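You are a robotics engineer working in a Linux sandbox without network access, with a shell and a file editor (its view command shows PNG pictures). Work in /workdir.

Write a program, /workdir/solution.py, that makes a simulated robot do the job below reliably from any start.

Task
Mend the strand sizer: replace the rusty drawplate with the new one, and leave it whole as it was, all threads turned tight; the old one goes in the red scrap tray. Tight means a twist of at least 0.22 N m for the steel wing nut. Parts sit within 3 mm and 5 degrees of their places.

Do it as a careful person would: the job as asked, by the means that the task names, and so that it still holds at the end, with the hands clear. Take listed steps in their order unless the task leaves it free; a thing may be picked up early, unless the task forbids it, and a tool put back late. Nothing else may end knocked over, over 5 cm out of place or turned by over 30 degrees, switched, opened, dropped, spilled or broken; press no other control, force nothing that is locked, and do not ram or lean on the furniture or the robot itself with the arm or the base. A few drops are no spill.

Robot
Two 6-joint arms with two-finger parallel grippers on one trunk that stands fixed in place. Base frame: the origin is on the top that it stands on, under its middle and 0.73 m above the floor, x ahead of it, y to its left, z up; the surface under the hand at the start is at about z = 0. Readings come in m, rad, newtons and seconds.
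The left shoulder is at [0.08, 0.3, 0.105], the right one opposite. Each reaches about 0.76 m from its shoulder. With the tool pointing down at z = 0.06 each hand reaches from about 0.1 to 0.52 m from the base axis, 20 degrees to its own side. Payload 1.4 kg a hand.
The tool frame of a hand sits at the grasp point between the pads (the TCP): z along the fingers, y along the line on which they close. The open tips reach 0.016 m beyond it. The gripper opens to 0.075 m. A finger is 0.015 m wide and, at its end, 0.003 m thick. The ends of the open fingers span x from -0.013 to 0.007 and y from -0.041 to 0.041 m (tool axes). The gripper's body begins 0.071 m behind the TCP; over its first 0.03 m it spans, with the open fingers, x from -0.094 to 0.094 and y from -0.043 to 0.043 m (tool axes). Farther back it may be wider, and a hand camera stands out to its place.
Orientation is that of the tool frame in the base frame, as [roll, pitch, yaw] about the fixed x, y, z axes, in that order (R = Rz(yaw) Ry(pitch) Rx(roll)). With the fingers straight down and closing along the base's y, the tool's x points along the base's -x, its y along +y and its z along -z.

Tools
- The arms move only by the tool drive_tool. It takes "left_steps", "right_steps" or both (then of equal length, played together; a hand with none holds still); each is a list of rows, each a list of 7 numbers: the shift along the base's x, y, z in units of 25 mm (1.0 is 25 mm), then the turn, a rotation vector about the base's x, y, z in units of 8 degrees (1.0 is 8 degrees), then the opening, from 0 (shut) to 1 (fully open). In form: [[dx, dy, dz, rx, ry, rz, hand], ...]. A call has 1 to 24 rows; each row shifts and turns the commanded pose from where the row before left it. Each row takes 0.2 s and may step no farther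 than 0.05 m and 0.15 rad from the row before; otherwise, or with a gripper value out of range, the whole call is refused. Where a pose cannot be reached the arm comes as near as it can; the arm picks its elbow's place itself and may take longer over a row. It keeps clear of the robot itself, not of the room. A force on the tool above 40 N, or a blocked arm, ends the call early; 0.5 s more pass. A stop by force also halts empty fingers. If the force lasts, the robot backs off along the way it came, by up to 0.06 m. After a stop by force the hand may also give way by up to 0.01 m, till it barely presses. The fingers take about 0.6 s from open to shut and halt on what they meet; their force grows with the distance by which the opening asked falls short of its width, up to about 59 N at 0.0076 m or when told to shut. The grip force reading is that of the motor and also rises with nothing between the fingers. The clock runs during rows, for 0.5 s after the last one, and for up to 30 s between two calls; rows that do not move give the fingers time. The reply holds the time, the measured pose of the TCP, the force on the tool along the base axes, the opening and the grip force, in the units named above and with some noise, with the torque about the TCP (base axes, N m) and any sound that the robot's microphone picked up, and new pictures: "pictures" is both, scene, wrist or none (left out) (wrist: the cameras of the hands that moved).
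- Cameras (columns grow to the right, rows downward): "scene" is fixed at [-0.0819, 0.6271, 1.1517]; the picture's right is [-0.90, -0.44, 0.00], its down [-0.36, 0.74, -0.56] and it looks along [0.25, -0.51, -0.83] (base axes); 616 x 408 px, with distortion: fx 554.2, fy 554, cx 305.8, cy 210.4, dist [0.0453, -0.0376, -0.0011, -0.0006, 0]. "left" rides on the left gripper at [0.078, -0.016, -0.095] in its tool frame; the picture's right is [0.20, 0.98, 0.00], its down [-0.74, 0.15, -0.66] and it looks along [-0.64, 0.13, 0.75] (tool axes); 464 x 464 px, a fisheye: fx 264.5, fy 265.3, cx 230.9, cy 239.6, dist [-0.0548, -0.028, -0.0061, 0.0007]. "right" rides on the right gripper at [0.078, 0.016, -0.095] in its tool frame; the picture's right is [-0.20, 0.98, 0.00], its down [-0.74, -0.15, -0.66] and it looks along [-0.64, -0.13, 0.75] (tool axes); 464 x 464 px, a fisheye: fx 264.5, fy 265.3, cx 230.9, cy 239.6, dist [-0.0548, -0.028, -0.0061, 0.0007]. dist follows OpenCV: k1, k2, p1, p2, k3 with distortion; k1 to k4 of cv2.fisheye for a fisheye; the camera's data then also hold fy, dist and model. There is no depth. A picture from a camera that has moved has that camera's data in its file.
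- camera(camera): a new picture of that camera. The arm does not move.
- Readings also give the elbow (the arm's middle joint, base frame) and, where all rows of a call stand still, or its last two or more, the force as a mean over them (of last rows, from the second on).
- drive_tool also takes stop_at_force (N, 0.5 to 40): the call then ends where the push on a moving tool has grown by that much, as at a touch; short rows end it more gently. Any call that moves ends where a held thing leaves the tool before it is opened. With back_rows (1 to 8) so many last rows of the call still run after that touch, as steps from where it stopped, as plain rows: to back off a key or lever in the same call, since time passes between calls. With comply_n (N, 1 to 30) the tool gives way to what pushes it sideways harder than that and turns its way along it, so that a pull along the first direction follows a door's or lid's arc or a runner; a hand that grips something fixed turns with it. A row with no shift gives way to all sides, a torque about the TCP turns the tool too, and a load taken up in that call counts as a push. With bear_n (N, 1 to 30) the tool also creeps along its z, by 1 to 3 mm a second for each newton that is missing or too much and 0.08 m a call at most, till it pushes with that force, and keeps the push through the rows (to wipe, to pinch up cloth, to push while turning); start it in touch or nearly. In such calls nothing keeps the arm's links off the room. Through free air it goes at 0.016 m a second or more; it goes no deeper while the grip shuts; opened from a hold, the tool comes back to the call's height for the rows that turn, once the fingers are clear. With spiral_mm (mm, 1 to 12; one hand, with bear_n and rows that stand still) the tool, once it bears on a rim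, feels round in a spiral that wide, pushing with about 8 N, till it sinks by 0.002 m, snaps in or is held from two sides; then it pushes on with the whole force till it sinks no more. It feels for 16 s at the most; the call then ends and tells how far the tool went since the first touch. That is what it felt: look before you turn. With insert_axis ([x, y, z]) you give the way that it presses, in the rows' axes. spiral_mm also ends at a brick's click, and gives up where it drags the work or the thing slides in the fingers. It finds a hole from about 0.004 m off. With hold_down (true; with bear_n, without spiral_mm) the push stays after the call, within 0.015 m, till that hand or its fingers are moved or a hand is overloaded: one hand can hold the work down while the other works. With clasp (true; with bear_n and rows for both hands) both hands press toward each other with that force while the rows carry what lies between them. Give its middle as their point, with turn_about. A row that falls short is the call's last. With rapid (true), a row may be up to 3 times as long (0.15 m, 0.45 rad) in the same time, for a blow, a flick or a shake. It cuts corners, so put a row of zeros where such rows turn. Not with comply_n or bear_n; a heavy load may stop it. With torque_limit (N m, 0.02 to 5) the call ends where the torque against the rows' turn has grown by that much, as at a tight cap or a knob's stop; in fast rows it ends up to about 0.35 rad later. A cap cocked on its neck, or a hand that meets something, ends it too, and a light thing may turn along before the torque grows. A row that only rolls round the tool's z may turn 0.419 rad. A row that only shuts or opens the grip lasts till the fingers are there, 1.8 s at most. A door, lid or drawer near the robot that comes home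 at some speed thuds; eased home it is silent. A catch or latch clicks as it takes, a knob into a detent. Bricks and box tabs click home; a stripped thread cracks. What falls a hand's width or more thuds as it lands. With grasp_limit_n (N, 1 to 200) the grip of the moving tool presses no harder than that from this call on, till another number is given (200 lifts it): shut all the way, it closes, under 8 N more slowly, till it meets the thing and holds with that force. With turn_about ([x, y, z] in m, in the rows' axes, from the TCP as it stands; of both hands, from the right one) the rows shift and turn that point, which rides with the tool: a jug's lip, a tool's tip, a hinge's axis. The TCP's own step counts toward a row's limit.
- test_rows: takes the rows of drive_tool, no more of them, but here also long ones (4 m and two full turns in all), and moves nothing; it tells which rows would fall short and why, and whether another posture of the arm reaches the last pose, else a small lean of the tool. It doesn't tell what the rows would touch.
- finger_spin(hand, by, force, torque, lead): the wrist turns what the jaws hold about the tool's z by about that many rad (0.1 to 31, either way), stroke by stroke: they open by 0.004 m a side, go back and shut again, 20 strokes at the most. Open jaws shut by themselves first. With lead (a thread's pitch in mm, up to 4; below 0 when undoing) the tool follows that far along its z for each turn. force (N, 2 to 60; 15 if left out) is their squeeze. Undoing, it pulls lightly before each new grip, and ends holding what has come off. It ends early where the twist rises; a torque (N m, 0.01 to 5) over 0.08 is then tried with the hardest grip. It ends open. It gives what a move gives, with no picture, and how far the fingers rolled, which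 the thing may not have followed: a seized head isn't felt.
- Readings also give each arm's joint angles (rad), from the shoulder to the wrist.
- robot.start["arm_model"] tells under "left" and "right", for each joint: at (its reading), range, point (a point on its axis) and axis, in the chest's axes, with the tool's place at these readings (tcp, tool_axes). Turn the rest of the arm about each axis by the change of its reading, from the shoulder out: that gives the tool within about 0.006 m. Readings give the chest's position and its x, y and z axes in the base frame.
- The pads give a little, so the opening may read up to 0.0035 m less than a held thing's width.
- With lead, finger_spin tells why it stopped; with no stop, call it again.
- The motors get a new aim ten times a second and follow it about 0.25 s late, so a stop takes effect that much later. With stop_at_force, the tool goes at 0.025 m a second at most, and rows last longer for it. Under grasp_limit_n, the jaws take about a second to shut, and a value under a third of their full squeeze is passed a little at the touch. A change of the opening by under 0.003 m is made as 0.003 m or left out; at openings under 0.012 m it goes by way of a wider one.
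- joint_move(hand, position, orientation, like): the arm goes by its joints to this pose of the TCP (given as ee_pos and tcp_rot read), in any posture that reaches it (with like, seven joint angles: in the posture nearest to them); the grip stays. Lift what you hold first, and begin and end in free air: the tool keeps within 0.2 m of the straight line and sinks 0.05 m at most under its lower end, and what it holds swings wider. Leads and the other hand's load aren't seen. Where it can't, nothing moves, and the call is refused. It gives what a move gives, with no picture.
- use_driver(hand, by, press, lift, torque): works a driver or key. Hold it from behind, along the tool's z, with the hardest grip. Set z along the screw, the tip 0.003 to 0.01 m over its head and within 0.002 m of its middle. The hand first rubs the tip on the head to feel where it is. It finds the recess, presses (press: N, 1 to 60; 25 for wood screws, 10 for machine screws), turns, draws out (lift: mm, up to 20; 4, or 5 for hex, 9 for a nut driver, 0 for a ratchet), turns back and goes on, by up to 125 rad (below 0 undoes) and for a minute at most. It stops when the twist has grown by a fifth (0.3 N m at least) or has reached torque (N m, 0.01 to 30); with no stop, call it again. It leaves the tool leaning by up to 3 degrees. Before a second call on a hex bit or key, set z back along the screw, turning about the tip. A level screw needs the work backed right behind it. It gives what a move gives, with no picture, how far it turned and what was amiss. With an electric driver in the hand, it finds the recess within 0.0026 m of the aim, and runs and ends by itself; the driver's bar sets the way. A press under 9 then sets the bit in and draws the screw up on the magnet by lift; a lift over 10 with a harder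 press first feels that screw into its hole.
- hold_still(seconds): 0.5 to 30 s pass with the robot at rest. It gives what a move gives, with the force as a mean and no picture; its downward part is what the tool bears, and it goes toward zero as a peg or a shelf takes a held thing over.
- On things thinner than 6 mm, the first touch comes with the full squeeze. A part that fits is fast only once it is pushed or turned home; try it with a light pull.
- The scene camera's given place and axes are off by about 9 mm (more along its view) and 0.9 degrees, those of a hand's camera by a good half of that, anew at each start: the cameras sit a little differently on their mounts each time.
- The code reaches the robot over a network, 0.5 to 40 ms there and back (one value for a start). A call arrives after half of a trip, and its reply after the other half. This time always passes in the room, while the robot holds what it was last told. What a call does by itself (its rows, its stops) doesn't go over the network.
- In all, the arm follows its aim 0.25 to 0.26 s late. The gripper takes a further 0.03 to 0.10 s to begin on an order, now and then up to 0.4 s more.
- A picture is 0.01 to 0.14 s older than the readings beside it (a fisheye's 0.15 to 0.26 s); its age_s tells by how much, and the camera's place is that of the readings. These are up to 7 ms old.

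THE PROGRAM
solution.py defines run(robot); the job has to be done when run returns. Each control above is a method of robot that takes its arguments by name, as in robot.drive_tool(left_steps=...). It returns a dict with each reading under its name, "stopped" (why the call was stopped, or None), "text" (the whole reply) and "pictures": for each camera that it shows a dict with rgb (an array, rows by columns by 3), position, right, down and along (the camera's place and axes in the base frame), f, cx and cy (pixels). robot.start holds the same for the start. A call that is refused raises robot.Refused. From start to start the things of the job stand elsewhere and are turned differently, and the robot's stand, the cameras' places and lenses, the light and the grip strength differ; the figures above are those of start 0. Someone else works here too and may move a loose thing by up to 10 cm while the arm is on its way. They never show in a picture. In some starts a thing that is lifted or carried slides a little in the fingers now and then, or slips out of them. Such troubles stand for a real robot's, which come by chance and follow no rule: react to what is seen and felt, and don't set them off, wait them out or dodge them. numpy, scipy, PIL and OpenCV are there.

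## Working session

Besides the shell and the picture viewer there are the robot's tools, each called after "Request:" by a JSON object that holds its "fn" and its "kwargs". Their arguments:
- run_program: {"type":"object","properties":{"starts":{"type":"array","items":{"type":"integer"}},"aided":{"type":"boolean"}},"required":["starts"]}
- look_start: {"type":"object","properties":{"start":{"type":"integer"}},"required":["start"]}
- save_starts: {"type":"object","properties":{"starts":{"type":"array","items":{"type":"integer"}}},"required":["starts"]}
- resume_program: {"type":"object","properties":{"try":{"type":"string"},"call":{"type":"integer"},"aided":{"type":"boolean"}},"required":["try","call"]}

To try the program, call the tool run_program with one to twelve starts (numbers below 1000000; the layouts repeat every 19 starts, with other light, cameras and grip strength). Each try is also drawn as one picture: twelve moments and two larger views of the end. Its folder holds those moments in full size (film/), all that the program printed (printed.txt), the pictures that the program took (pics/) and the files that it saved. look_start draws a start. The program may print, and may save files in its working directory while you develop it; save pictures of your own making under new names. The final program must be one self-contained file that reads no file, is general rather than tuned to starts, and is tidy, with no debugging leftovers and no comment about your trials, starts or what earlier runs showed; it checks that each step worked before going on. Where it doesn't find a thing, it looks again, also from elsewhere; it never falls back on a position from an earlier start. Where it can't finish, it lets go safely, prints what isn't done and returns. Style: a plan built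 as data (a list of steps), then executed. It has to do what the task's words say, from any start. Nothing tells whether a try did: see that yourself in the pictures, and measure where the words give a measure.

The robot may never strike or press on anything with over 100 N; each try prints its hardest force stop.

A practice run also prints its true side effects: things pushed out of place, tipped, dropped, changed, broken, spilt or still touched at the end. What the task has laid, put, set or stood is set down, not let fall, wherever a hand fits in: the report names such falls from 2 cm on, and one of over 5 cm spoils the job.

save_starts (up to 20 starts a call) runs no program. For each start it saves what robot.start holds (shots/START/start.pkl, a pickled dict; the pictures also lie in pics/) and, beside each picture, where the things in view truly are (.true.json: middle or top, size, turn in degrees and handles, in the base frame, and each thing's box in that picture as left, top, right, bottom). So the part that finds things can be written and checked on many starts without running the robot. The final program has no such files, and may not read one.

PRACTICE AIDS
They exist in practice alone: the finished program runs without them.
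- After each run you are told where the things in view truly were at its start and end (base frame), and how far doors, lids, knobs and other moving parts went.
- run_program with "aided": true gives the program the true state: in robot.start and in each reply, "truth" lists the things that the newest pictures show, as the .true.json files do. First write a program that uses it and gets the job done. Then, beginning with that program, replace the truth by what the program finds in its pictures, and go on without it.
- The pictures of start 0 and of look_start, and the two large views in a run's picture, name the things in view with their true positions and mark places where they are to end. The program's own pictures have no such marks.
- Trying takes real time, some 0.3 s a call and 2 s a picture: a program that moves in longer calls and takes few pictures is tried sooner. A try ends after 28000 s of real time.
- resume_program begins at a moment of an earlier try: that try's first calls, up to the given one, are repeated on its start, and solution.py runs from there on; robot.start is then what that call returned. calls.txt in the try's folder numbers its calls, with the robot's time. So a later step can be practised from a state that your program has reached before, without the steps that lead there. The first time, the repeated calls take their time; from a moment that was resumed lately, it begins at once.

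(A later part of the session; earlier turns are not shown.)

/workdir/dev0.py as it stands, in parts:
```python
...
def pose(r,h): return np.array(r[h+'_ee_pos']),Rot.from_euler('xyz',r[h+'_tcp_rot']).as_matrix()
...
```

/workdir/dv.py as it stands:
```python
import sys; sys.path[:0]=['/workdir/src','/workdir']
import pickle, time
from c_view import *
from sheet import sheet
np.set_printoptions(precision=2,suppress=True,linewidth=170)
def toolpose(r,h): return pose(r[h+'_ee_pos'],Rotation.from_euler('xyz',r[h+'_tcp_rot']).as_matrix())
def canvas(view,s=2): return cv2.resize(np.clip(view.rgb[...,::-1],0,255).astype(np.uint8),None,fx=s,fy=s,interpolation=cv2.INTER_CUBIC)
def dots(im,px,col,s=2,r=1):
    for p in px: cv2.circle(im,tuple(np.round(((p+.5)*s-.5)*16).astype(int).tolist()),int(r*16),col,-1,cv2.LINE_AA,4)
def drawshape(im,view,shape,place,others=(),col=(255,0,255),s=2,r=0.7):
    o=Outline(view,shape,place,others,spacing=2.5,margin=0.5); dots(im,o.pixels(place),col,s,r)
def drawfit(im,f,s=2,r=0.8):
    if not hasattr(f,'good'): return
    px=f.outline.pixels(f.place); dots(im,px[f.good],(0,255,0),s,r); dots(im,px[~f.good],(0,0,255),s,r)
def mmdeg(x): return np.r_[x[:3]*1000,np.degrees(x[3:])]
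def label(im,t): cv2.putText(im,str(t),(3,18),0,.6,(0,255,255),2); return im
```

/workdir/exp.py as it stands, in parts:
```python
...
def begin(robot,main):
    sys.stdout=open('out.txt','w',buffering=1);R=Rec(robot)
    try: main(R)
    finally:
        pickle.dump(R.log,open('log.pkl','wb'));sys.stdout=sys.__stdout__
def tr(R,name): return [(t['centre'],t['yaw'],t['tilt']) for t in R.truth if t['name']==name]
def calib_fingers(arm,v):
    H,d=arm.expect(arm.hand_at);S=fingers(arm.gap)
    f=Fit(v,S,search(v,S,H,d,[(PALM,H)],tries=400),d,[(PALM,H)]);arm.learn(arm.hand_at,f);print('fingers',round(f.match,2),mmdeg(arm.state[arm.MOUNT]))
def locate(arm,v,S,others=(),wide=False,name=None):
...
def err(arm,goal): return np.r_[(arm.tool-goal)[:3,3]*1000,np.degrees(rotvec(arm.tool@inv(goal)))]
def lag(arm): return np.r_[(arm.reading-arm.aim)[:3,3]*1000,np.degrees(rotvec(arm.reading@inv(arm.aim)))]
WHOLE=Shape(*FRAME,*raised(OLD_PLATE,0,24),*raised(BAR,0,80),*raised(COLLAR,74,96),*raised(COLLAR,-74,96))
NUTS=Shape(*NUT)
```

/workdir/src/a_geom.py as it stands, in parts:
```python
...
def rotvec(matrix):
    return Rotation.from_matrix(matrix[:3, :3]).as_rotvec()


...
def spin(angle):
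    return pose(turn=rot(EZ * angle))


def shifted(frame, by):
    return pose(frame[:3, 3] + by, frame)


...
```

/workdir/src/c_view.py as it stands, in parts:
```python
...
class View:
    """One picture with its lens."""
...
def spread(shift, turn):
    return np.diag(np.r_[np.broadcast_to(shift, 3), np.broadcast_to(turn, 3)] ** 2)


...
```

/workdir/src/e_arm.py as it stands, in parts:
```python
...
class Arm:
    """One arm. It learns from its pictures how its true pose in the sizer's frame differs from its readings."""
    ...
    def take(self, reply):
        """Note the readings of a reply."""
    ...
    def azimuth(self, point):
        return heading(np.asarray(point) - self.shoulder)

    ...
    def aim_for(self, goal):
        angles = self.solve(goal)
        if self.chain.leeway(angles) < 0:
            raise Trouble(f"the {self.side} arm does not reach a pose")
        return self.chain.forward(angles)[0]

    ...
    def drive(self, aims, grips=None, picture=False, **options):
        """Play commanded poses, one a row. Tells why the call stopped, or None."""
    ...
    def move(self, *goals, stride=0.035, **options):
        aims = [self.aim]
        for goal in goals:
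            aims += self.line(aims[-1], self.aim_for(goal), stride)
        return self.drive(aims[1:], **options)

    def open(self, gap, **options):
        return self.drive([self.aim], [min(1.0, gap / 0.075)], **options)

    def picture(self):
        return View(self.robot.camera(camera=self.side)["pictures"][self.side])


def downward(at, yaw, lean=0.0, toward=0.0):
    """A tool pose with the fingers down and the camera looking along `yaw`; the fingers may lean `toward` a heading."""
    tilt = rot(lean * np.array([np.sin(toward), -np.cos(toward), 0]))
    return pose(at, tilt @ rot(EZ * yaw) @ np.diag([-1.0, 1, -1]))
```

View /workdir/tmp/a.png

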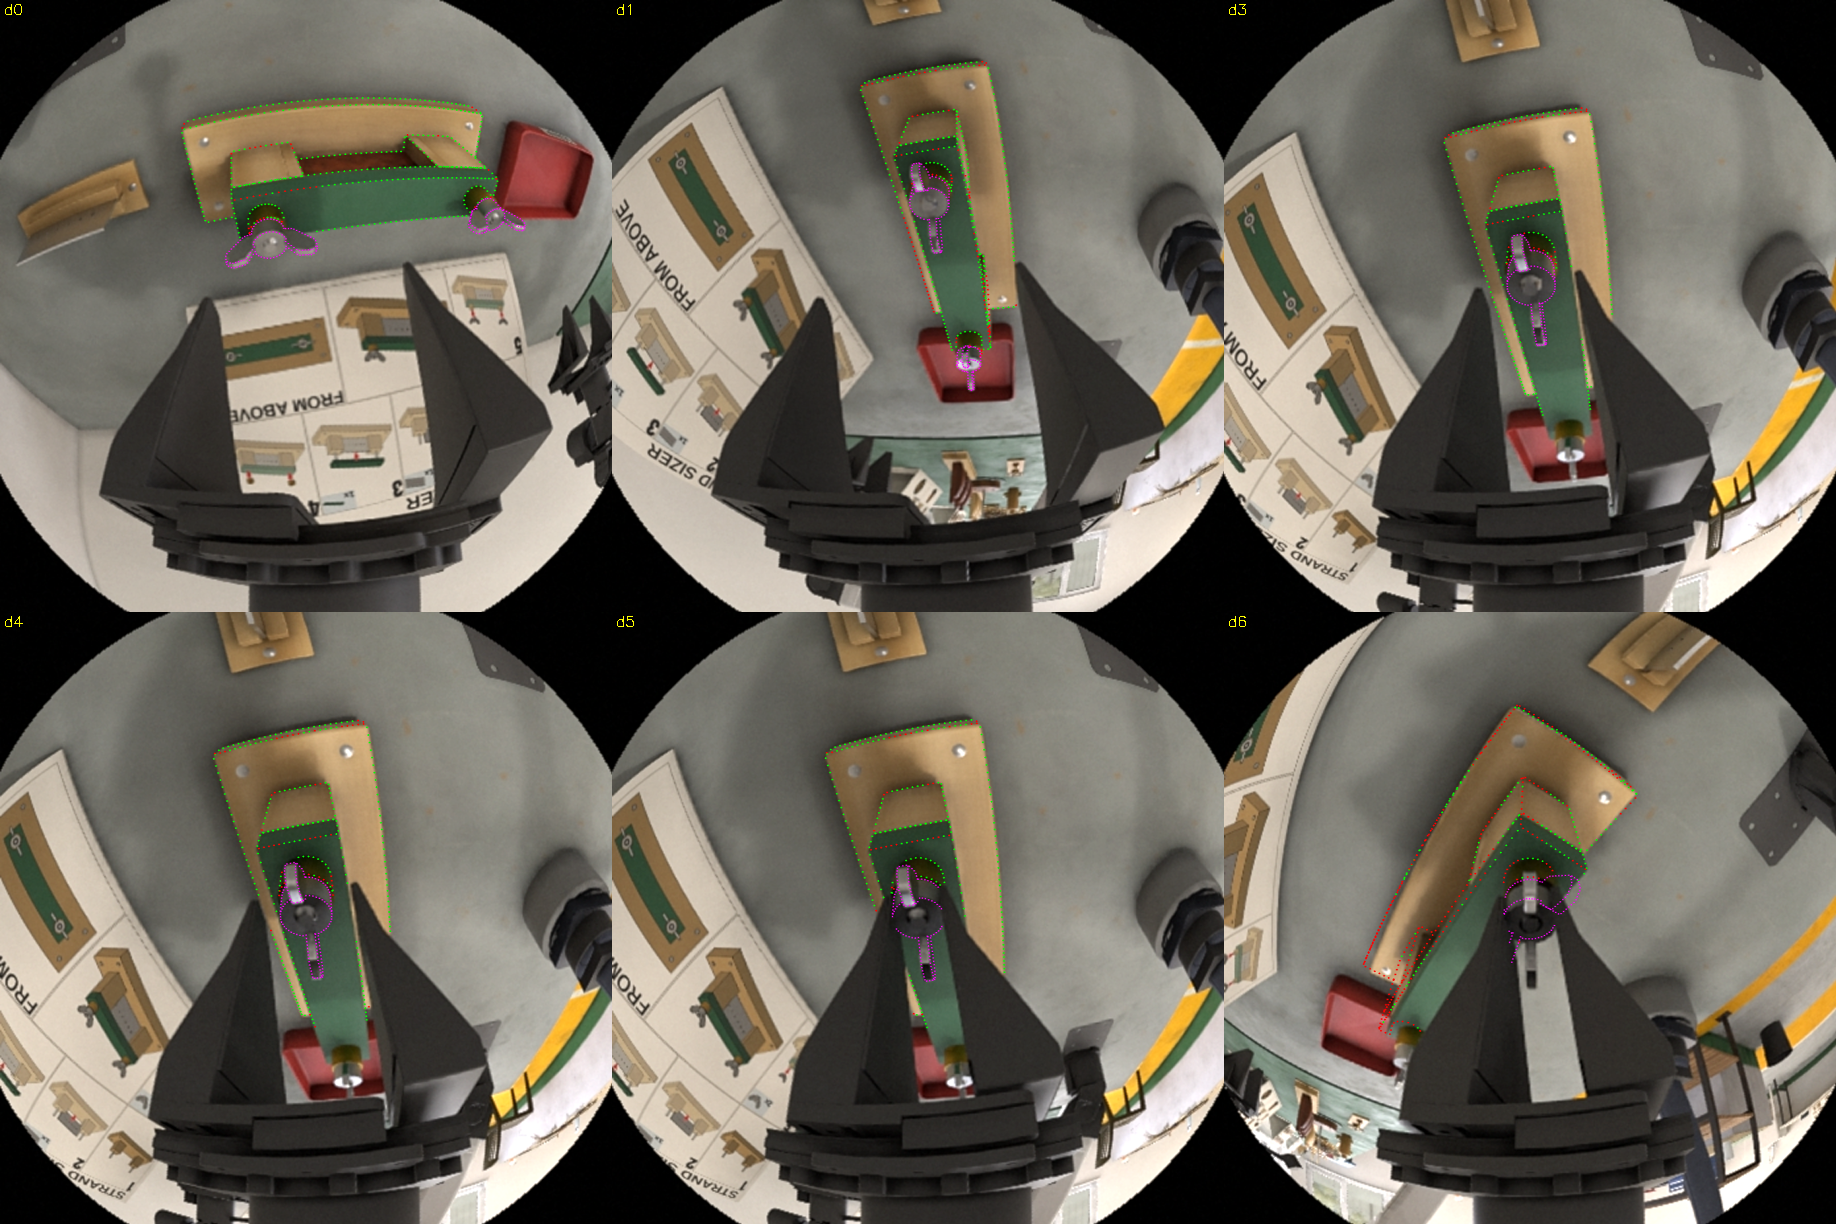

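```bash
cd /workdir; cat >> exp.py <<'EOF'
def save_state(name,*arms):
    pickle.dump([{k:v for k,v in a.__dict__.items() if k not in('robot','reply')} for a in arms],open('/workdir/tmp/'+name+'.pkl','wb'))
def load_state(name,R):
    out=[]
    for d in pickle.load(open('/workdir/tmp/'+name+'.pkl','rb')):
        a=Arm.__new__(Arm);a.__dict__.update(d);a.robot=R
        if a.side+'_ee_pos' in R.start: a.take(R.start)
        out.append(a)
    return out
def rolled(start,a,rise=0):
    n=int(np.ceil(abs(a)/.41));return [shifted(start@spin(-a*(i+1)/n),EZ*rise*(i+1)/n) for i in range(n)]
EOF
cat > solution.py <<'EOF'
import sys; sys.path.insert(0,'/workdir')
from exp import *
def main(R):
    t0=time.time()
    A=Arm(R,'right',pose([.23,-.04,0]),spread(np.array([8,8,1])*MM,np.array([.1,.1,1])*DEG))
    calib_fingers(A,View(R.start['pictures']['right']))
    nuts=[(NUTS,pose([0,y,.11])@spin(np.pi/2)) for y in (-.074,.074)]
    az=A.azimuth([0,-.074,0])
    A.move(downward([0.03,-.22,.185],20*DEG,15*DEG,20*DEG),downward([-0.03,-.06,.195],10*DEG,15*DEG,az));locate(A,A.picture(),WHOLE,nuts,True)
    A.move(downward([0,-.074,.165],-42*DEG));locate(A,A.picture(),WHOLE,nuts,True,'d0')
    A.move(downward([0,-.074,.165],138*DEG));locate(A,A.picture(),WHOLE,nuts,True,'d1')
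    A.move(downward([0,-.074,.165],90*DEG));A.open(0.035)
    G=downward([0,-.074,.14],90*DEG);A.move(G,stride=.01);locate(A,A.picture(),WHOLE,nuts,False);print(err(A,G),lag(A))
    z=.1295
    G=downward([0,-.074,z],90*DEG);A.move(G,stride=.01)
    A.drive([A.aim]*2,[.023/.075,.014/.075]);print('gap',A.gap,A.reply['right_finger_force'],lag(A),A.force,A.torque)
    A.drive(rolled(A.aim,48*DEG));print(tr(R,'steel wing nut'),time.time()-t0)
    for k in range(30):
        g0=A.aim_for(downward([0,-.074,z],-42*DEG));z+=.000625;g1=A.aim_for(downward([0,-.074,z],138*DEG))
        def arc(a,b,ang):
            out=rolled(a,ang);d=b[:3,3]-out[-1][:3,3];w=rotvec(b@inv(out[-1]));n=len(out)
            return [pose(o[:3,3]+d*(i+1)/n,rot(w*(i+1)/n)@o[:3,:3]) for i,o in enumerate(out)]
        back=arc(A.aim,g0,-np.pi);fwd=arc(g0,g1,np.pi)
        aims=[A.aim]+back+[g0]*3+fwd;grips=[.85]*(2+len(back))+[.023/.075,.0155/.075]+[.0155/.075]*len(fwd)
        A.drive(aims,grips)
        print(k,'gap',A.gap,A.reply['right_finger_force'],lag(A),A.force,A.torque,tr(R,'steel wing nut')[1],tr(R,'brass collar')[1],A.reply['clock'],round(time.time()-t0))
        if k>=8:
            a=A.aim;z0=A.reading[2,3]
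            s=A.drive([shifted(a,EZ*d*MM) for d in (2,4,6)]);rose=(A.reading[2,3]-z0)*1000;print('   pull',rose,A.force,s,tr(R,'steel wing nut')[1])
            if tr(R,'steel wing nut')[1][0][2]>z-.0075+.004: break
            A.drive([a])
    print('calls',len(R.log)-1)
    locate(A,A.picture(),WHOLE,nuts[1:],True,'d2')
    A.move(downward([0,-.074,.158],138*DEG),stride=.005);locate(A,A.picture(),WHOLE,nuts[1:],True,'d3');print(tr(R,'steel wing nut'))
    A.drive([A.aim]);print('calls',len(R.log)-1);save_state('s1',A)
def run(robot): begin(robot,main)
EOF
```

```text
(no output)
```

Request:
{"fn": "run_program", "kwargs": {"starts": [3], "aided": true}}

```text
start 3: the program crashed; ended at 111 s after 40 calls; force stops 0; side effects: sizer nut1 is still touched; picture: runs/008_start3/film.png
truly, at the start (base frame, m): new drawplate middle [0.23, -0.29, 0.034], turned -90.0 degrees; green clamp bar middle [0.23, -0.04, 0.088], turned -90.0 degrees; brass collar middle [0.23, 0.034, 0.103], turned -90.0 degrees; brass collar middle [0.23, -0.114, 0.103], turned -90.0 degrees; steel wing nut middle [0.23, 0.034, 0.122], turned -90.0 degrees; steel wing nut middle [0.23, -0.114, 0.122], turned -90.0 degrees; rusty drawplate middle [0.23, -0.04, 0.052], turned -90.0 degrees; sizer scrap top [0.25, 0.22, 0.004], turned -90.0 degrees; red scrap tray middle [0.25, 0.22, 0.015], turned -90.0 degrees; leaflet middle [0.49, -0.01, 0.133], turned -89.0 degrees; narrow key stave middle [0.335, 0.72, 0.073], turned 180.0 degrees
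truly, at the end (base frame, m): new drawplate middle [0.23, -0.29, 0.034], turned -90.0 degrees; green clamp bar middle [0.23, -0.04, 0.088], turned -90.0 degrees; brass collar middle [0.23, 0.034, 0.103], turned -90.0 degrees; brass collar middle [0.23, -0.114, 0.103], turned -90.0 degrees; steel wing nut middle [0.23, 0.034, 0.122], turned -90.0 degrees; steel wing nut middle [0.23, -0.114, 0.129], turned 122.0 degrees; rusty drawplate middle [0.23, -0.04, 0.052], turned -90.0 degrees; sizer scrap top [0.25, 0.22, 0.004], turned -90.0 degrees; red scrap tray middle [0.25, 0.22, 0.015], turned -90.0 degrees; leaflet middle [0.49, -0.01, 0.133], turned -89.0 degrees; narrow key stave middle [0.335, 0.72, 0.073], turned 180.0 degrees
Traceback (most recent call last):
  File "solution.py", line 36, in run
    def run(robot): begin(robot,main)
                    ~~~~~^^^^^^^^^^^^
  File "/workdir/exp.py", line 17, in begin
    try: main(R)
         ~~~~^^^
  File "solution.py", line 25, in main
    A.drive(aims,grips)
    ~~~~~~~^^^^^^^^^^^^
  File "/workdir/src/e_arm.py", line 158, in drive
    self.take(self.robot.drive_tool(**{self.side + "_steps": rows}, **shots, **options))
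              ~~~~~~~~~~~~~~~~~~~~~^^^^^^^^^^^^^^^^^^^^^^^^^^^^^^^^^^^^^^^^^^^^^^^^^^^^
  File "/workdir/exp.py", line 9, in f
    r=getattr(s.robot,n)(**k);s.log.append((n,k,r))
Refused: row 2 steps farther than a row can; nothing moved
```

```bash
cd /workdir; cat runs/008_start3/out.txt | cut -c1-220; ls runs/008_start3; cat solution.py
```

```text
fingers 0.91 [-0.25 -1.11  4.22 -0.01  0.07  0.08]
  locate 0.97 412 jump [ 3.52 -5.46  0.4  -0.96 -1.09 -2.72]
  locate 0.89 294 jump [ 0.38  1.59 -0.6  -0.05 -0.66  0.34]
  locate 0.79 265 jump [-0.55  0.03 -0.59 -0.31  0.6  -1.28]
  locate 0.93 266 jump [-1.68  0.62  0.34 -0.07  0.11  0.18]
[-0.99  0.79  0.91 -0.24  0.18  0.38] [ 0.8   0.33  0.53 -0.12  0.04  0.2 ]
gap 0.0182 25.0 [ 0.44  0.71  0.17 -0.12  0.13 -0.02] [-1.   0.2  0.5] [-0.01 -0.04 -0.01]
[([0.23, 0.034, 0.122], -90.0, 0), ([0.23, -0.114, 0.122], -43.0, 0)] 60.98892116546631
0 gap 0.0182 14.6 [-0.71 -0.03  1.86 -0.26  0.03 -0.65] [ 0.1 -0.1  3.8] [ 0.04  0.   -0.11] ([0.23, -0.114, 0.122], 134.0, 0) ([0.23, -0.114, 0.103], -90.0, 0) 26.3 77
1 gap 0.0175 13.2 [-0.38 -0.36  1.04 -0.39  0.06 -0.54] [-1.8  0.2  1.3] [ 0.06 -0.06 -0.04] ([0.23, -0.114, 0.123], -60.0, 0) ([0.23, -0.114, 0.103], -90.0, 0) 31.8 92
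2 gap 0.0175 13.0 [ 0.43 -0.86  0.62 -0.28  0.19 -0.77] [-1.2  0.4  4.7] [ 0.   -0.06 -0.07] ([0.23, -0.114, 0.124], 119.0, 0) ([0.23, -0.114, 0.103], -90.0, 0) 37.3 111
3 gap 0.0175 14.5 [-0.05 -0.48  0.4  -0.37  0.26 -0.54] [-1.3  0.8  3.1] [ 0.05 -0.06 -0.07] ([0.23, -0.114, 0.124], -61.0, 0) ([0.23, -0.114, 0.103], -90.0, 0) 42.9 130
4 gap 0.0175 14.5 [-0.04 -0.69 -0.72  0.    0.09 -0.67] [-0.8  0.9  4.4] [-0.02 -0.08 -0.04] ([0.23, -0.114, 0.125], 119.0, 0) ([0.23, -0.114, 0.103], -90.0, 0) 48.5 146
5 gap 0.0178 14.2 [ 0.48 -1.   -1.45 -0.33  0.14 -0.72] [-1.5  0.6  2.4] [ 0.06 -0.1  -0.01] ([0.23, -0.114, 0.125], -61.0, 0) ([0.23, -0.114, 0.103], -90.0, 0) 54.2 169
6 gap 0.0178 13.4 [-0.31 -0.5  -1.97 -0.    0.08 -0.44] [-0.2  1.6  5.6] [-0.05  0.08 -0.08] ([0.23, -0.114, 0.126], 120.0, 0) ([0.23, -0.114, 0.103], -90.0, 0) 59.9 187
7 gap 0.0178 12.1 [ 0.1  -0.91 -2.79 -0.33  0.13 -0.26] [-1.9 -0.8  2.6] [ 0.11  0.01 -0.02] ([0.23, -0.114, 0.127], -60.0, 0) ([0.23, -0.114, 0.103], -90.0, 0) 65.6 200
8 gap 0.0175 14.3 [-0.08 -0.72 -3.41 -0.04  0.48 -0.89] [-0.9  1.   3.4] [ 0.09 -0.13 -0.06] ([0.23, -0.114, 0.127], 120.0, 0) ([0.23, -0.114, 0.103], -90.0, 0) 71.1 217
   pull 1.5000000000000013 [  0.5  -3.3 -11.7] None ([0.23, -0.114, 0.127], 120.0, 0)
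9 gap 0.0178 12.2 [-0.04 -0.86 -3.83  0.07 -0.01 -0.34] [-1.1  1.6  4.6] [-0.1   0.01 -0.04] ([0.23, -0.114, 0.128], -60.0, 0) ([0.23, -0.114, 0.103], -90.0, 0) 78.8 247
   pull 2.0000000000000018 [  0.4  -1.6 -10.7] None ([0.23, -0.114, 0.128], -60.0, 0)
10 gap 0.0178 14.8 [-0.31 -0.5  -4.85 -0.22  0.45 -0.5 ] [-0.4  1.2  1.8] [-0.05 -0.1  -0.05] ([0.23, -0.114, 0.129], 120.0, 0) ([0.23, -0.114, 0.103], -90.0, 0) 86.9 274
   pull 1.600000000000018 [  0.1  -1.8 -11.1] None ([0.23, -0.114, 0.129], 120.0, 0)
11 gap 0.0178 14.9 [ 0.32 -0.92 -4.87 -0.16  0.17 -0.45] [-2.  -1.1  3.3] [ 0.03 -0.14 -0.07] ([0.23, -0.114, 0.129], -60.0, 1) ([0.23, -0.114, 0.103], -90.0, 0) 94.3 300
   pull 3.1999999999999806 [-0.1  0.  -2. ] None ([0.231, -0.114, 0.132], -60.0, 1)
12 gap 0.0178 15.1 [ 0.54 -1.04 -6.29 -0.09  0.25 -0.45] [-1.7  0.9  3.9] [ 0.05 -0.1  -0.05] ([0.23, -0.114, 0.129], 120.0, 0) ([0.23, -0.114, 0.103], -90.0, 0) 102.0 327
   pull 5.299999999999999 [-0.2 -0.3 -1. ] None ([0.231, -0.113, 0.134], 120.0, 0)
   ! 37 ['stopped in row 18 (right hand): the held thing left the tool; the commanded pose is now the measured one']
13 gap 0.0149 0.1 [0. 0. 0. 0. 0. 0.] [0.4 1.  1.2] [ 0.02 -0.01  0.  ] ([0.23, -0.114, 0.129], 122.0, 0) ([0.23, -0.114, 0.103], -90.0, 0) 109.4 349
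   pull 6.89999999999999 [-1.3 -1.1 -1.2] None ([0.23, -0.114, 0.129], 122.0, 0)
calls.txt
d0.png
d1.png
film
film.png
log.pkl
out.txt
pics
printed.txt
solution.py
import sys; sys.path.insert(0,'/workdir')
from exp import *
def main(R):
    t0=time.time()
    A=Arm(R,'right',pose([.23,-.04,0]),spread(np.array([8,8,1])*MM,np.array([.1,.1,1])*DEG))
    calib_fingers(A,View(R.start['pictures']['right']))
    nuts=[(NUTS,pose([0,y,.11])@spin(np.pi/2)) for y in (-.074,.074)]
    az=A.azimuth([0,-.074,0])
    A.move(downward([0.03,-.22,.185],20*DEG,15*DEG,20*DEG),downward([-0.03,-.06,.195],10*DEG,15*DEG,az));locate(A,A.picture(),WHOLE,nuts,True)
    A.move(downward([0,-.074,.165],-42*DEG));locate(A,A.picture(),WHOLE,nuts,True,'d0')
    A.move(downward([0,-.074,.165],138*DEG));locate(A,A.picture(),WHOLE,nuts,True,'d1')
    A.move(downward([0,-.074,.165],90*DEG));A.open(0.035)
    G=downward([0,-.074,.14],90*DEG);A.move(G,stride=.01);locate(A,A.picture(),WHOLE,nuts,False);print(err(A,G),lag(A))
    z=.1295
    G=downward([0,-.074,z],90*DEG);A.move(G,stride=.01)
    A.drive([A.aim]*2,[.023/.075,.014/.075]);print('gap',A.gap,A.reply['right_finger_force'],lag(A),A.force,A.torque)
    A.drive(rolled(A.aim,48*DEG));print(tr(R,'steel wing nut'),time.time()-t0)
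    for k in range(30):
        g0=A.aim_for(downward([0,-.074,z],-42*DEG));z+=.000625;g1=A.aim_for(downward([0,-.074,z],138*DEG))
        def arc(a,b,ang):
            out=rolled(a,ang);d=b[:3,3]-out[-1][:3,3];w=rotvec(b@inv(out[-1]));n=len(out)
            return [pose(o[:3,3]+d*(i+1)/n,rot(w*(i+1)/n)@o[:3,:3]) for i,o in enumerate(out)]
        back=arc(A.aim,g0,-np.pi);fwd=arc(g0,g1,np.pi)
        aims=[A.aim]+back+[g0]*3+fwd;grips=[.85]*(2+len(back))+[.023/.075,.0155/.075]+[.0155/.075]*len(fwd)
        A.drive(aims,grips)
        print(k,'gap',A.gap,A.reply['right_finger_force'],lag(A),A.force,A.torque,tr(R,'steel wing nut')[1],tr(R,'brass collar')[1],A.reply['clock'],round(time.time()-t0))
        if k>=8:
            a=A.aim;z0=A.reading[2,3]
            s=A.drive([shifted(a,EZ*d*MM) for d in (2,4,6)]);rose=(A.reading[2,3]-z0)*1000;print('   pull',rose,A.force,s,tr(R,'steel wing nut')[1])
            if tr(R,'steel wing nut')[1][0][2]>z-.0075+.004: break
            A.drive([a])
    print('calls',len(R.log)-1)
    locate(A,A.picture(),WHOLE,nuts[1:],True,'d2')
    A.move(downward([0,-.074,.158],138*DEG),stride=.005);locate(A,A.picture(),WHOLE,nuts[1:],True,'d3');print(tr(R,'steel wing nut'))
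    A.drive([A.aim]);print('calls',len(R.log)-1);save_state('s1',A)
def run(robot): begin(robot,main)
```

```bash
cd /workdir; cat src/a_geom.py src/b_solids.py src/c_view.py
```

```text
import cv2
import numpy as np
from scipy.spatial import ConvexHull
from scipy.spatial.transform import Rotation

MM = 0.001
DEG = np.pi / 180
EX, EY, EZ = np.eye(3)


# ---------------------------------------------------------------- rigid motions

def rot(vector):
    return Rotation.from_rotvec(np.array(vector, float)).as_matrix()


def rotvec(matrix):
    return Rotation.from_matrix(matrix[:3, :3]).as_rotvec()


def pose(at=(0, 0, 0), turn=None):
    out = np.eye(4)
    out[:3, 3] = at
    if turn is not None:
        out[:3, :3] = turn[:3, :3]
    return out


def inv(frame):
    return pose(-frame[:3, :3].T @ frame[:3, 3], frame[:3, :3].T)


def carry(frame, points):
    return np.asarray(points, float) @ frame[:3, :3].T + frame[:3, 3]


def motion(six):
    """The rigid motion of a shift and a rotation vector."""
    return pose(six[:3], rot(six[3:]))


def six_of(frame):
    return np.r_[frame[:3, 3], rotvec(frame)]


def spin(angle):
    return pose(turn=rot(EZ * angle))


def shifted(frame, by):
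    return pose(frame[:3, 3] + by, frame)


def unit(vector):
    return vector / (np.linalg.norm(vector, axis=-1, keepdims=True) + 1e-12)


def wrap(angle, period=2 * np.pi):
    return (angle + period / 2) % period - period / 2


def heading(vector):
    return np.arctan2(vector[1], vector[0])
from a_geom import *  # dev


# ---------------------------------------------------------------- solids

# Colours as (log red/green, log blue/green), which shadows hardly change.
TINT = {"grey": (0, 0), "steel": (0, 0), "black": (0, 0), "wood": (0.26, -0.45), "green": (-0.45, -0.30),
        "brass": (0.25, -1.20), "rust": (0.80, -0.55), "red": (1.05, -0.10)}
COLOURS = list(TINT)
TINTS = np.array(list(TINT.values()), float)


class Shape:
    """A rigid thing made of convex pieces, each given by its corners (mm) and its colour."""

    def __init__(self, *pieces):
        self.pieces = pieces
        planes, starts, ends, sides, owner = [], [], [], [], []
        count = 0
        for index, (corners, _) in enumerate(pieces):
            hull = ConvexHull(np.asarray(corners, float) * MM)
            starts.append(sum(map(len, planes)))
            planes.append(np.unique(hull.equations.round(7), axis=0))
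            for face, others in enumerate(hull.neighbors):
                for k, other in enumerate(others):
                    normals = hull.equations[[face, other], :3]
                    if other > face and normals[0] @ normals[1] < 0.99999:
                        ends.append(np.delete(hull.simplices[face], k) + count)
                        sides.append(normals)
                        owner.append(index)
            count += len(corners)
        self.corners = np.vstack([corners for corners, _ in pieces]) * MM
        self.planes, self.starts = np.vstack(planes), np.array(starts)
        self.ends, self.sides, self.owner = np.array(ends), np.array(sides), np.array(owner)
        self.sharp = (self.sides[:, 0] * self.sides[:, 1]).sum(1) < 0.6
        self.colour = np.array([COLOURS.index(colour) for _, colour in pieces])

    def cast(self, eye, rays):
        """How far each ray goes before it meets the shape, and the piece that it meets."""
        slope = rays @ self.planes[:, :3].T
        reach = -(self.planes[:, :3] @ eye + self.planes[:, 3]) / np.where(abs(slope) < 1e-9, 1e-9, slope)
        enter = np.maximum.reduceat(np.where(slope < 0, reach, -np.inf), self.starts, axis=1)
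        leave = np.minimum.reduceat(np.where(slope >= 0, reach, np.inf), self.starts, axis=1)
        depth = np.where((enter < leave) & (enter > 0), enter, np.inf)
        return depth.min(1), depth.argmin(1)

    def outline(self, eye, spacing):
        """Sample the edges that face the eye, `spacing` rad apart: edge numbers and shares along them."""
        a, b = self.corners[self.ends[:, 0]], self.corners[self.ends[:, 1]]
        facing = (self.sides * (eye - a)[:, None]).sum(2) > 0
        drawn = np.flatnonzero((facing[:, 0] != facing[:, 1]) | (self.sharp & facing[:, 0]))
        seen = np.linalg.norm(unit(a - eye) - unit(b - eye), axis=1)[drawn]
        counts = np.ceil(seen / spacing - 0.25).astype(int)
        edges = np.repeat(drawn, counts)
        order = np.arange(len(edges)) - np.repeat(np.cumsum(counts) - counts, counts)
        return edges, (order + 0.5) / np.repeat(counts, counts)


def box(xs, ys, zs):
    return [(x, y, z) for x in xs for y in ys for z in zs]


def drum(radius, zs, y=0.0, sides=16):
    angles = np.arange(sides) * 2 * np.pi / sides
    return [(radius * np.cos(a), y + radius * np.sin(a), z) for z in zs for a in angles]


def both(size):
    return -size, size
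from b_solids import *  # dev


# ---------------------------------------------------------------- pictures

class View:
    """One picture with its lens."""

    def __init__(self, shot):
        self.fisheye = shot.get("model") == "fisheye"
        self.focal = np.array([shot["f"], shot.get("fy", shot["f"])])
        self.centre = np.array([shot["cx"], shot["cy"]])
        self.dist = np.array(shot.get("dist", np.zeros(5)), float)
        axes = np.column_stack([shot["right"], shot["down"], shot["along"]])
        self.read = pose(shot["position"], Rotation.from_matrix(axes).as_matrix())
        self.rgb = np.asarray(shot["rgb"], np.float32)
        self.size = np.array(self.rgb.shape[1::-1])
        lit = (cv2.blur(self.rgb.max(2), (5, 5)) > 14).astype(np.uint8)
        rim = cv2.convexHull(cv2.findNonZero(lit))
        self.field = cv2.erode(cv2.fillConvexPoly(np.zeros_like(lit), rim, 1), np.ones((11, 11), np.uint8),
                               borderValue=0)
        self.rgb *= 110 / np.median(self.rgb[self.field > 0])
        logs = np.log(cv2.GaussianBlur(self.rgb, (0, 0), 0.8) + 8)
        self.tint = np.dstack([logs[..., 0] - logs[..., 1], logs[..., 2] - logs[..., 1]])
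        self.tint -= np.median(self.tint[self.field > 0], axis=0).clip(-0.15, 0.15)
        self.smooth = cv2.GaussianBlur(self.rgb, (0, 0), 0.6)

    def project(self, points):
        """Pixels of points that are given in the camera's frame."""
        k, flat, depth = self.dist, points[..., :2], points[..., 2:]
        if self.fisheye:
            radius = np.linalg.norm(flat, axis=-1, keepdims=True) + 1e-12
            angle = np.minimum(np.arctan2(radius, depth), 1.3)
            flat = flat / radius * angle * np.polyval([*k[3::-1], 1], angle ** 2)
        else:
            flat = flat / np.maximum(depth, 1e-3)
            square = np.minimum((flat ** 2).sum(-1, keepdims=True), 1)
            flat = (flat * (np.polyval([k[4], k[1], k[0], 1], square) + 2 * (flat @ k[[3, 2]])[..., None])
                    + square * k[[3, 2]])
        return flat * self.focal + self.centre

    def rays(self, pixels):
        undo = cv2.fisheye.undistortPoints if self.fisheye else cv2.undistortPoints
        flat = undo(((pixels - self.centre) / self.focal).reshape(-1, 1, 2), np.eye(3), self.dist)
        return unit(np.column_stack([flat.reshape(-1, 2), np.ones(len(flat))]))

    @staticmethod
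    def sample(image, pixels):
        grid = pixels.reshape(-1, pixels.shape[-2], 2).astype(np.float32)
        values = cv2.remap(image, grid, None, cv2.INTER_LINEAR, borderMode=cv2.BORDER_REPLICATE)
        return values.reshape(pixels.shape[:-1] + image.shape[2:])

    def shows(self, pixels):
        return self.sample(self.field, pixels) > 0


def cast(things, rays):
    """Depth and colour of what rays from the camera meet; things are (shape, pose in the camera's frame)."""
    depth, colour = np.full(len(rays), np.inf), np.zeros(len(rays), int)
    for shape, place in things:
        reach, piece = shape.cast(inv(place)[:3, 3], rays @ place[:3, :3])
        colour = np.where(reach < depth, shape.colour[piece], colour)
        depth = np.minimum(depth, reach)
    return depth, colour


class Outline:
    """Points on the edges of a shape that the camera should see, and the colours on their two sides."""

    def __init__(self, view, shape, place, others=(), spacing=4.0, margin=3.0):
        edges, share = shape.outline(inv(place)[:3, 3], spacing / view.focal[0])
        a, b = shape.corners[shape.ends[edges, 0]], shape.corners[shape.ends[edges, 1]]
        points = a + share[:, None] * (b - a)
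        seen = carry(place, points)
        pixels = view.project(seen)
        along = unit(view.project(carry(place, points + 0.2 * MM * unit(b - a))) - pixels)
        across = along[:, ::-1] * [-1, 1]
        keep = view.shows(pixels) & (seen[:, 2] > 0.01) if len(edges) else np.zeros(0, bool)
        colours = np.zeros((2, len(edges)), int)
        if keep.any():
            things, distance = [(shape, place), *others], np.linalg.norm(seen, axis=1)
            keep &= cast(things, unit(seen))[0] > distance - 0.5 * MM
            for side, sign in enumerate((-1, 1)):
                colours[side] = cast(things, view.rays(pixels + sign * 1.2 * across))[1]
                if others:
                    keep &= cast(others, view.rays(pixels + sign * margin * across))[0] > distance - 6 * MM
        self.view, self.edges, self.share = view, edges[keep], share[keep]
        self.points, self.across, self.colours = points[keep], across[keep], colours[:, keep]
        self.step = TINTS[self.colours[1]] - TINTS[self.colours[0]]
        black = self.colours == COLOURS.index("black")
        self.rise = black[0] * 1.0 - black[1]
        self.border = self.colours[0] != self.colours[1]

    def pixels(self, place):
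        return self.view.project(carry(place, self.points))

    def profile(self, image, pixels, offsets):
        along = self.across[:, ::-1] * [-1, 1]
        line = pixels[:, None] + offsets[:, None] * self.across[:, None]
        return sum(self.view.sample(image, line + t * along[:, None]) for t in (-1.3, 0, 1.3)) / 3

    def evidence(self, pixels, reach):
        """For offsets across each edge point: how much the picture there looks like that edge (0 to 1)."""
        offsets = np.arange(-reach - 2, reach + 2.1, 0.5)
        rgb, tint = (self.profile(image, pixels, offsets) for image in (self.view.smooth, self.view.tint))
        slope = rgb[:, 6:-2] - rgb[:, 2:-6]
        level = (rgb[:, 8:] + rgb[:, :-8]).mean(2) / 2
        contrast = np.linalg.norm(slope, axis=2) / (level + 30)
        score = contrast / (contrast + 0.25)
        size = np.linalg.norm(self.step, axis=1)
        agree = ((tint[:, 8:] - tint[:, :-8]) * self.step[:, None]).sum(2) / (size[:, None] ** 2 + 1e-6)
        score = np.where(size[:, None] > 0.2, (0.4 + 0.6 * score) * (agree * 1.6).clip(0, 1), 0.8 * score)
        score *= (self.rise[:, None] * slope.sum(2) >= 0) | (size[:, None] > 0.2)
        return offsets[4:-4], score, contrast

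    def find(self, pixels, reach):
        """Offset (px) of the picture's edge from each point, and the trust in it."""
        offsets, score, contrast = self.evidence(pixels, reach + 0.5)
        peak = (contrast[:, 1:-1] >= contrast[:, :-2]) & (contrast[:, 1:-1] > contrast[:, 2:])
        merit = peak * score[:, 1:-1] * np.exp(-0.5 * (offsets[1:-1] / (0.8 * reach)) ** 2)
        rows, best = np.arange(len(pixels)), merit.argmax(1) + 1
        before, at, after = (contrast[rows, best + k] for k in (-1, 0, 1))
        fine = (0.25 * (before - after) / np.minimum(before - 2 * at + after, -1e-6)).clip(-0.25, 0.25)
        trust = np.where(merit.max(1) > 0, ((score[rows, best] - 0.12) / 0.4).clip(0, 1), 0)
        return offsets[best] + fine, trust

    def slopes(self, place):
        """How each point's offset changes with a small motion of the shape in its own frame."""
        here = self.pixels(place)
        return np.column_stack([((self.pixels(place @ motion(d)) - here) * self.across).sum(1)
                                for d in np.eye(6) * 1e-5]) / 1e-5


class Fit:
    """Moves a shape till its edges lie on the picture's. `doubt` is the covariance of its pose (own frame)."""

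    def __init__(self, view, shape, place, doubt, others=(), reaches=(8, 5, 3, 2, 1.5), spacing=4.0):
        start, stiff = place, np.linalg.inv(doubt)
        self.place, self.info, self.match, self.count = place, np.zeros((6, 6)), 0.0, 0
        for reach in reaches:
            self.outline = line = Outline(view, shape, place, others, spacing, margin=min(reach, 4) + 1)
            if len(line.points) < 8:
                return
            found, trust = line.find(line.pixels(place), reach)
            slopes, astray = line.slopes(place), six_of(inv(start) @ place)
            step = np.zeros(6)
            for scale in np.maximum(reach * np.array([0.7, 0.5, 0.35, 0.25, 0.25]), 0.45):
                weight = trust / (1 + ((found - slopes @ step) / scale) ** 2) ** 2 / max(1.5, reach) ** 2
                info = slopes.T @ (weight[:, None] * slopes)
                step = np.linalg.solve(info + stiff, slopes.T @ (weight * found) - stiff @ astray)
            place = place @ motion(step)
        self.miss, self.trust = found - slopes @ step, trust
        self.good = (abs(self.miss) < 0.9) & (trust > 0.2)
        self.place, self.info, self.count = place, info, int(self.good.sum())
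        self.match = self.good[line.border].mean() if line.border.any() else 0.0


def spread(shift, turn):
    return np.diag(np.r_[np.broadcast_to(shift, 3), np.broadcast_to(turn, 3)] ** 2)


def adjoint(frame):
    """Maps a small motion given in `frame` to the same motion given in its parent."""
    turn, out = frame[:3, :3], np.zeros((6, 6))
    out[:3, :3] = out[3:, 3:] = turn
    out[:3, 3:] = np.cross(frame[:3, 3], turn.T).T
    return out


def moved_doubt(frame, doubt):
    return adjoint(frame) @ doubt @ adjoint(frame).T


def likeness(line, places, width):
    """How well an outline lies on the picture at each of many poses, judged `width` px to its two sides."""
    view = line.view
    pixels = view.project(np.einsum("nij,mj->nmi", places[:, :3, :3], line.points) + places[:, None, :3, 3])
    out, back = pixels + width * line.across, pixels - width * line.across
    size = (line.step ** 2).sum(1)
    tinted = size > 0.04
    score = np.zeros(pixels.shape[:2])
    if tinted.any():
        change = view.sample(view.tint, out[:, tinted]) - view.sample(view.tint, back[:, tinted])
        score[:, tinted] = (1.4 * (change * line.step[tinted]).sum(2) / size[tinted]).clip(0, 1)
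    if not tinted.all():
        a, b = (view.sample(view.smooth, side[:, ~tinted]).mean(2) for side in (out, back))
        change = (a - b) / ((a + b) / 2 + 30)
        change = np.where(line.rise[~tinted] != 0, change * line.rise[~tinted], 0.6 * abs(change)).clip(0)
        score[:, ~tinted] = change / (change + 0.15)
    return score.mean(1)


def search(view, shape, place, doubt, others=(), widths=(9, 6, 4, 3, 2), tries=900, spacing=7.0):
    """A rough pose from a wide doubt: random poses are drawn ever closer round the best of the last draw."""
    chance = np.random.default_rng(0)
    start, stiff, mean, scatter = place, np.linalg.inv(doubt), np.zeros(6), doubt
    for width in widths:
        line = Outline(view, shape, place, others, spacing)
        if len(line.points) < 8:
            break
        for _ in range(2):
            sixes = mean + chance.standard_normal((tries, 6)) @ np.linalg.cholesky(scatter).T
            moves = np.tile(np.eye(4), (tries, 1, 1))
            moves[:, :3, 3], moves[:, :3, :3] = sixes[:, :3], rot(sixes[:, 3:])
            score = likeness(line, start @ moves, width) - 0.002 * ((sixes @ stiff) * sixes).sum(1)
            best = sixes[np.argsort(-score)[:tries // 25]]
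            mean, scatter = best[:tries // 75].mean(0), 1.3 * np.cov(best.T) + 1e-4 * doubt
        place = start @ motion(mean)
    return place
```

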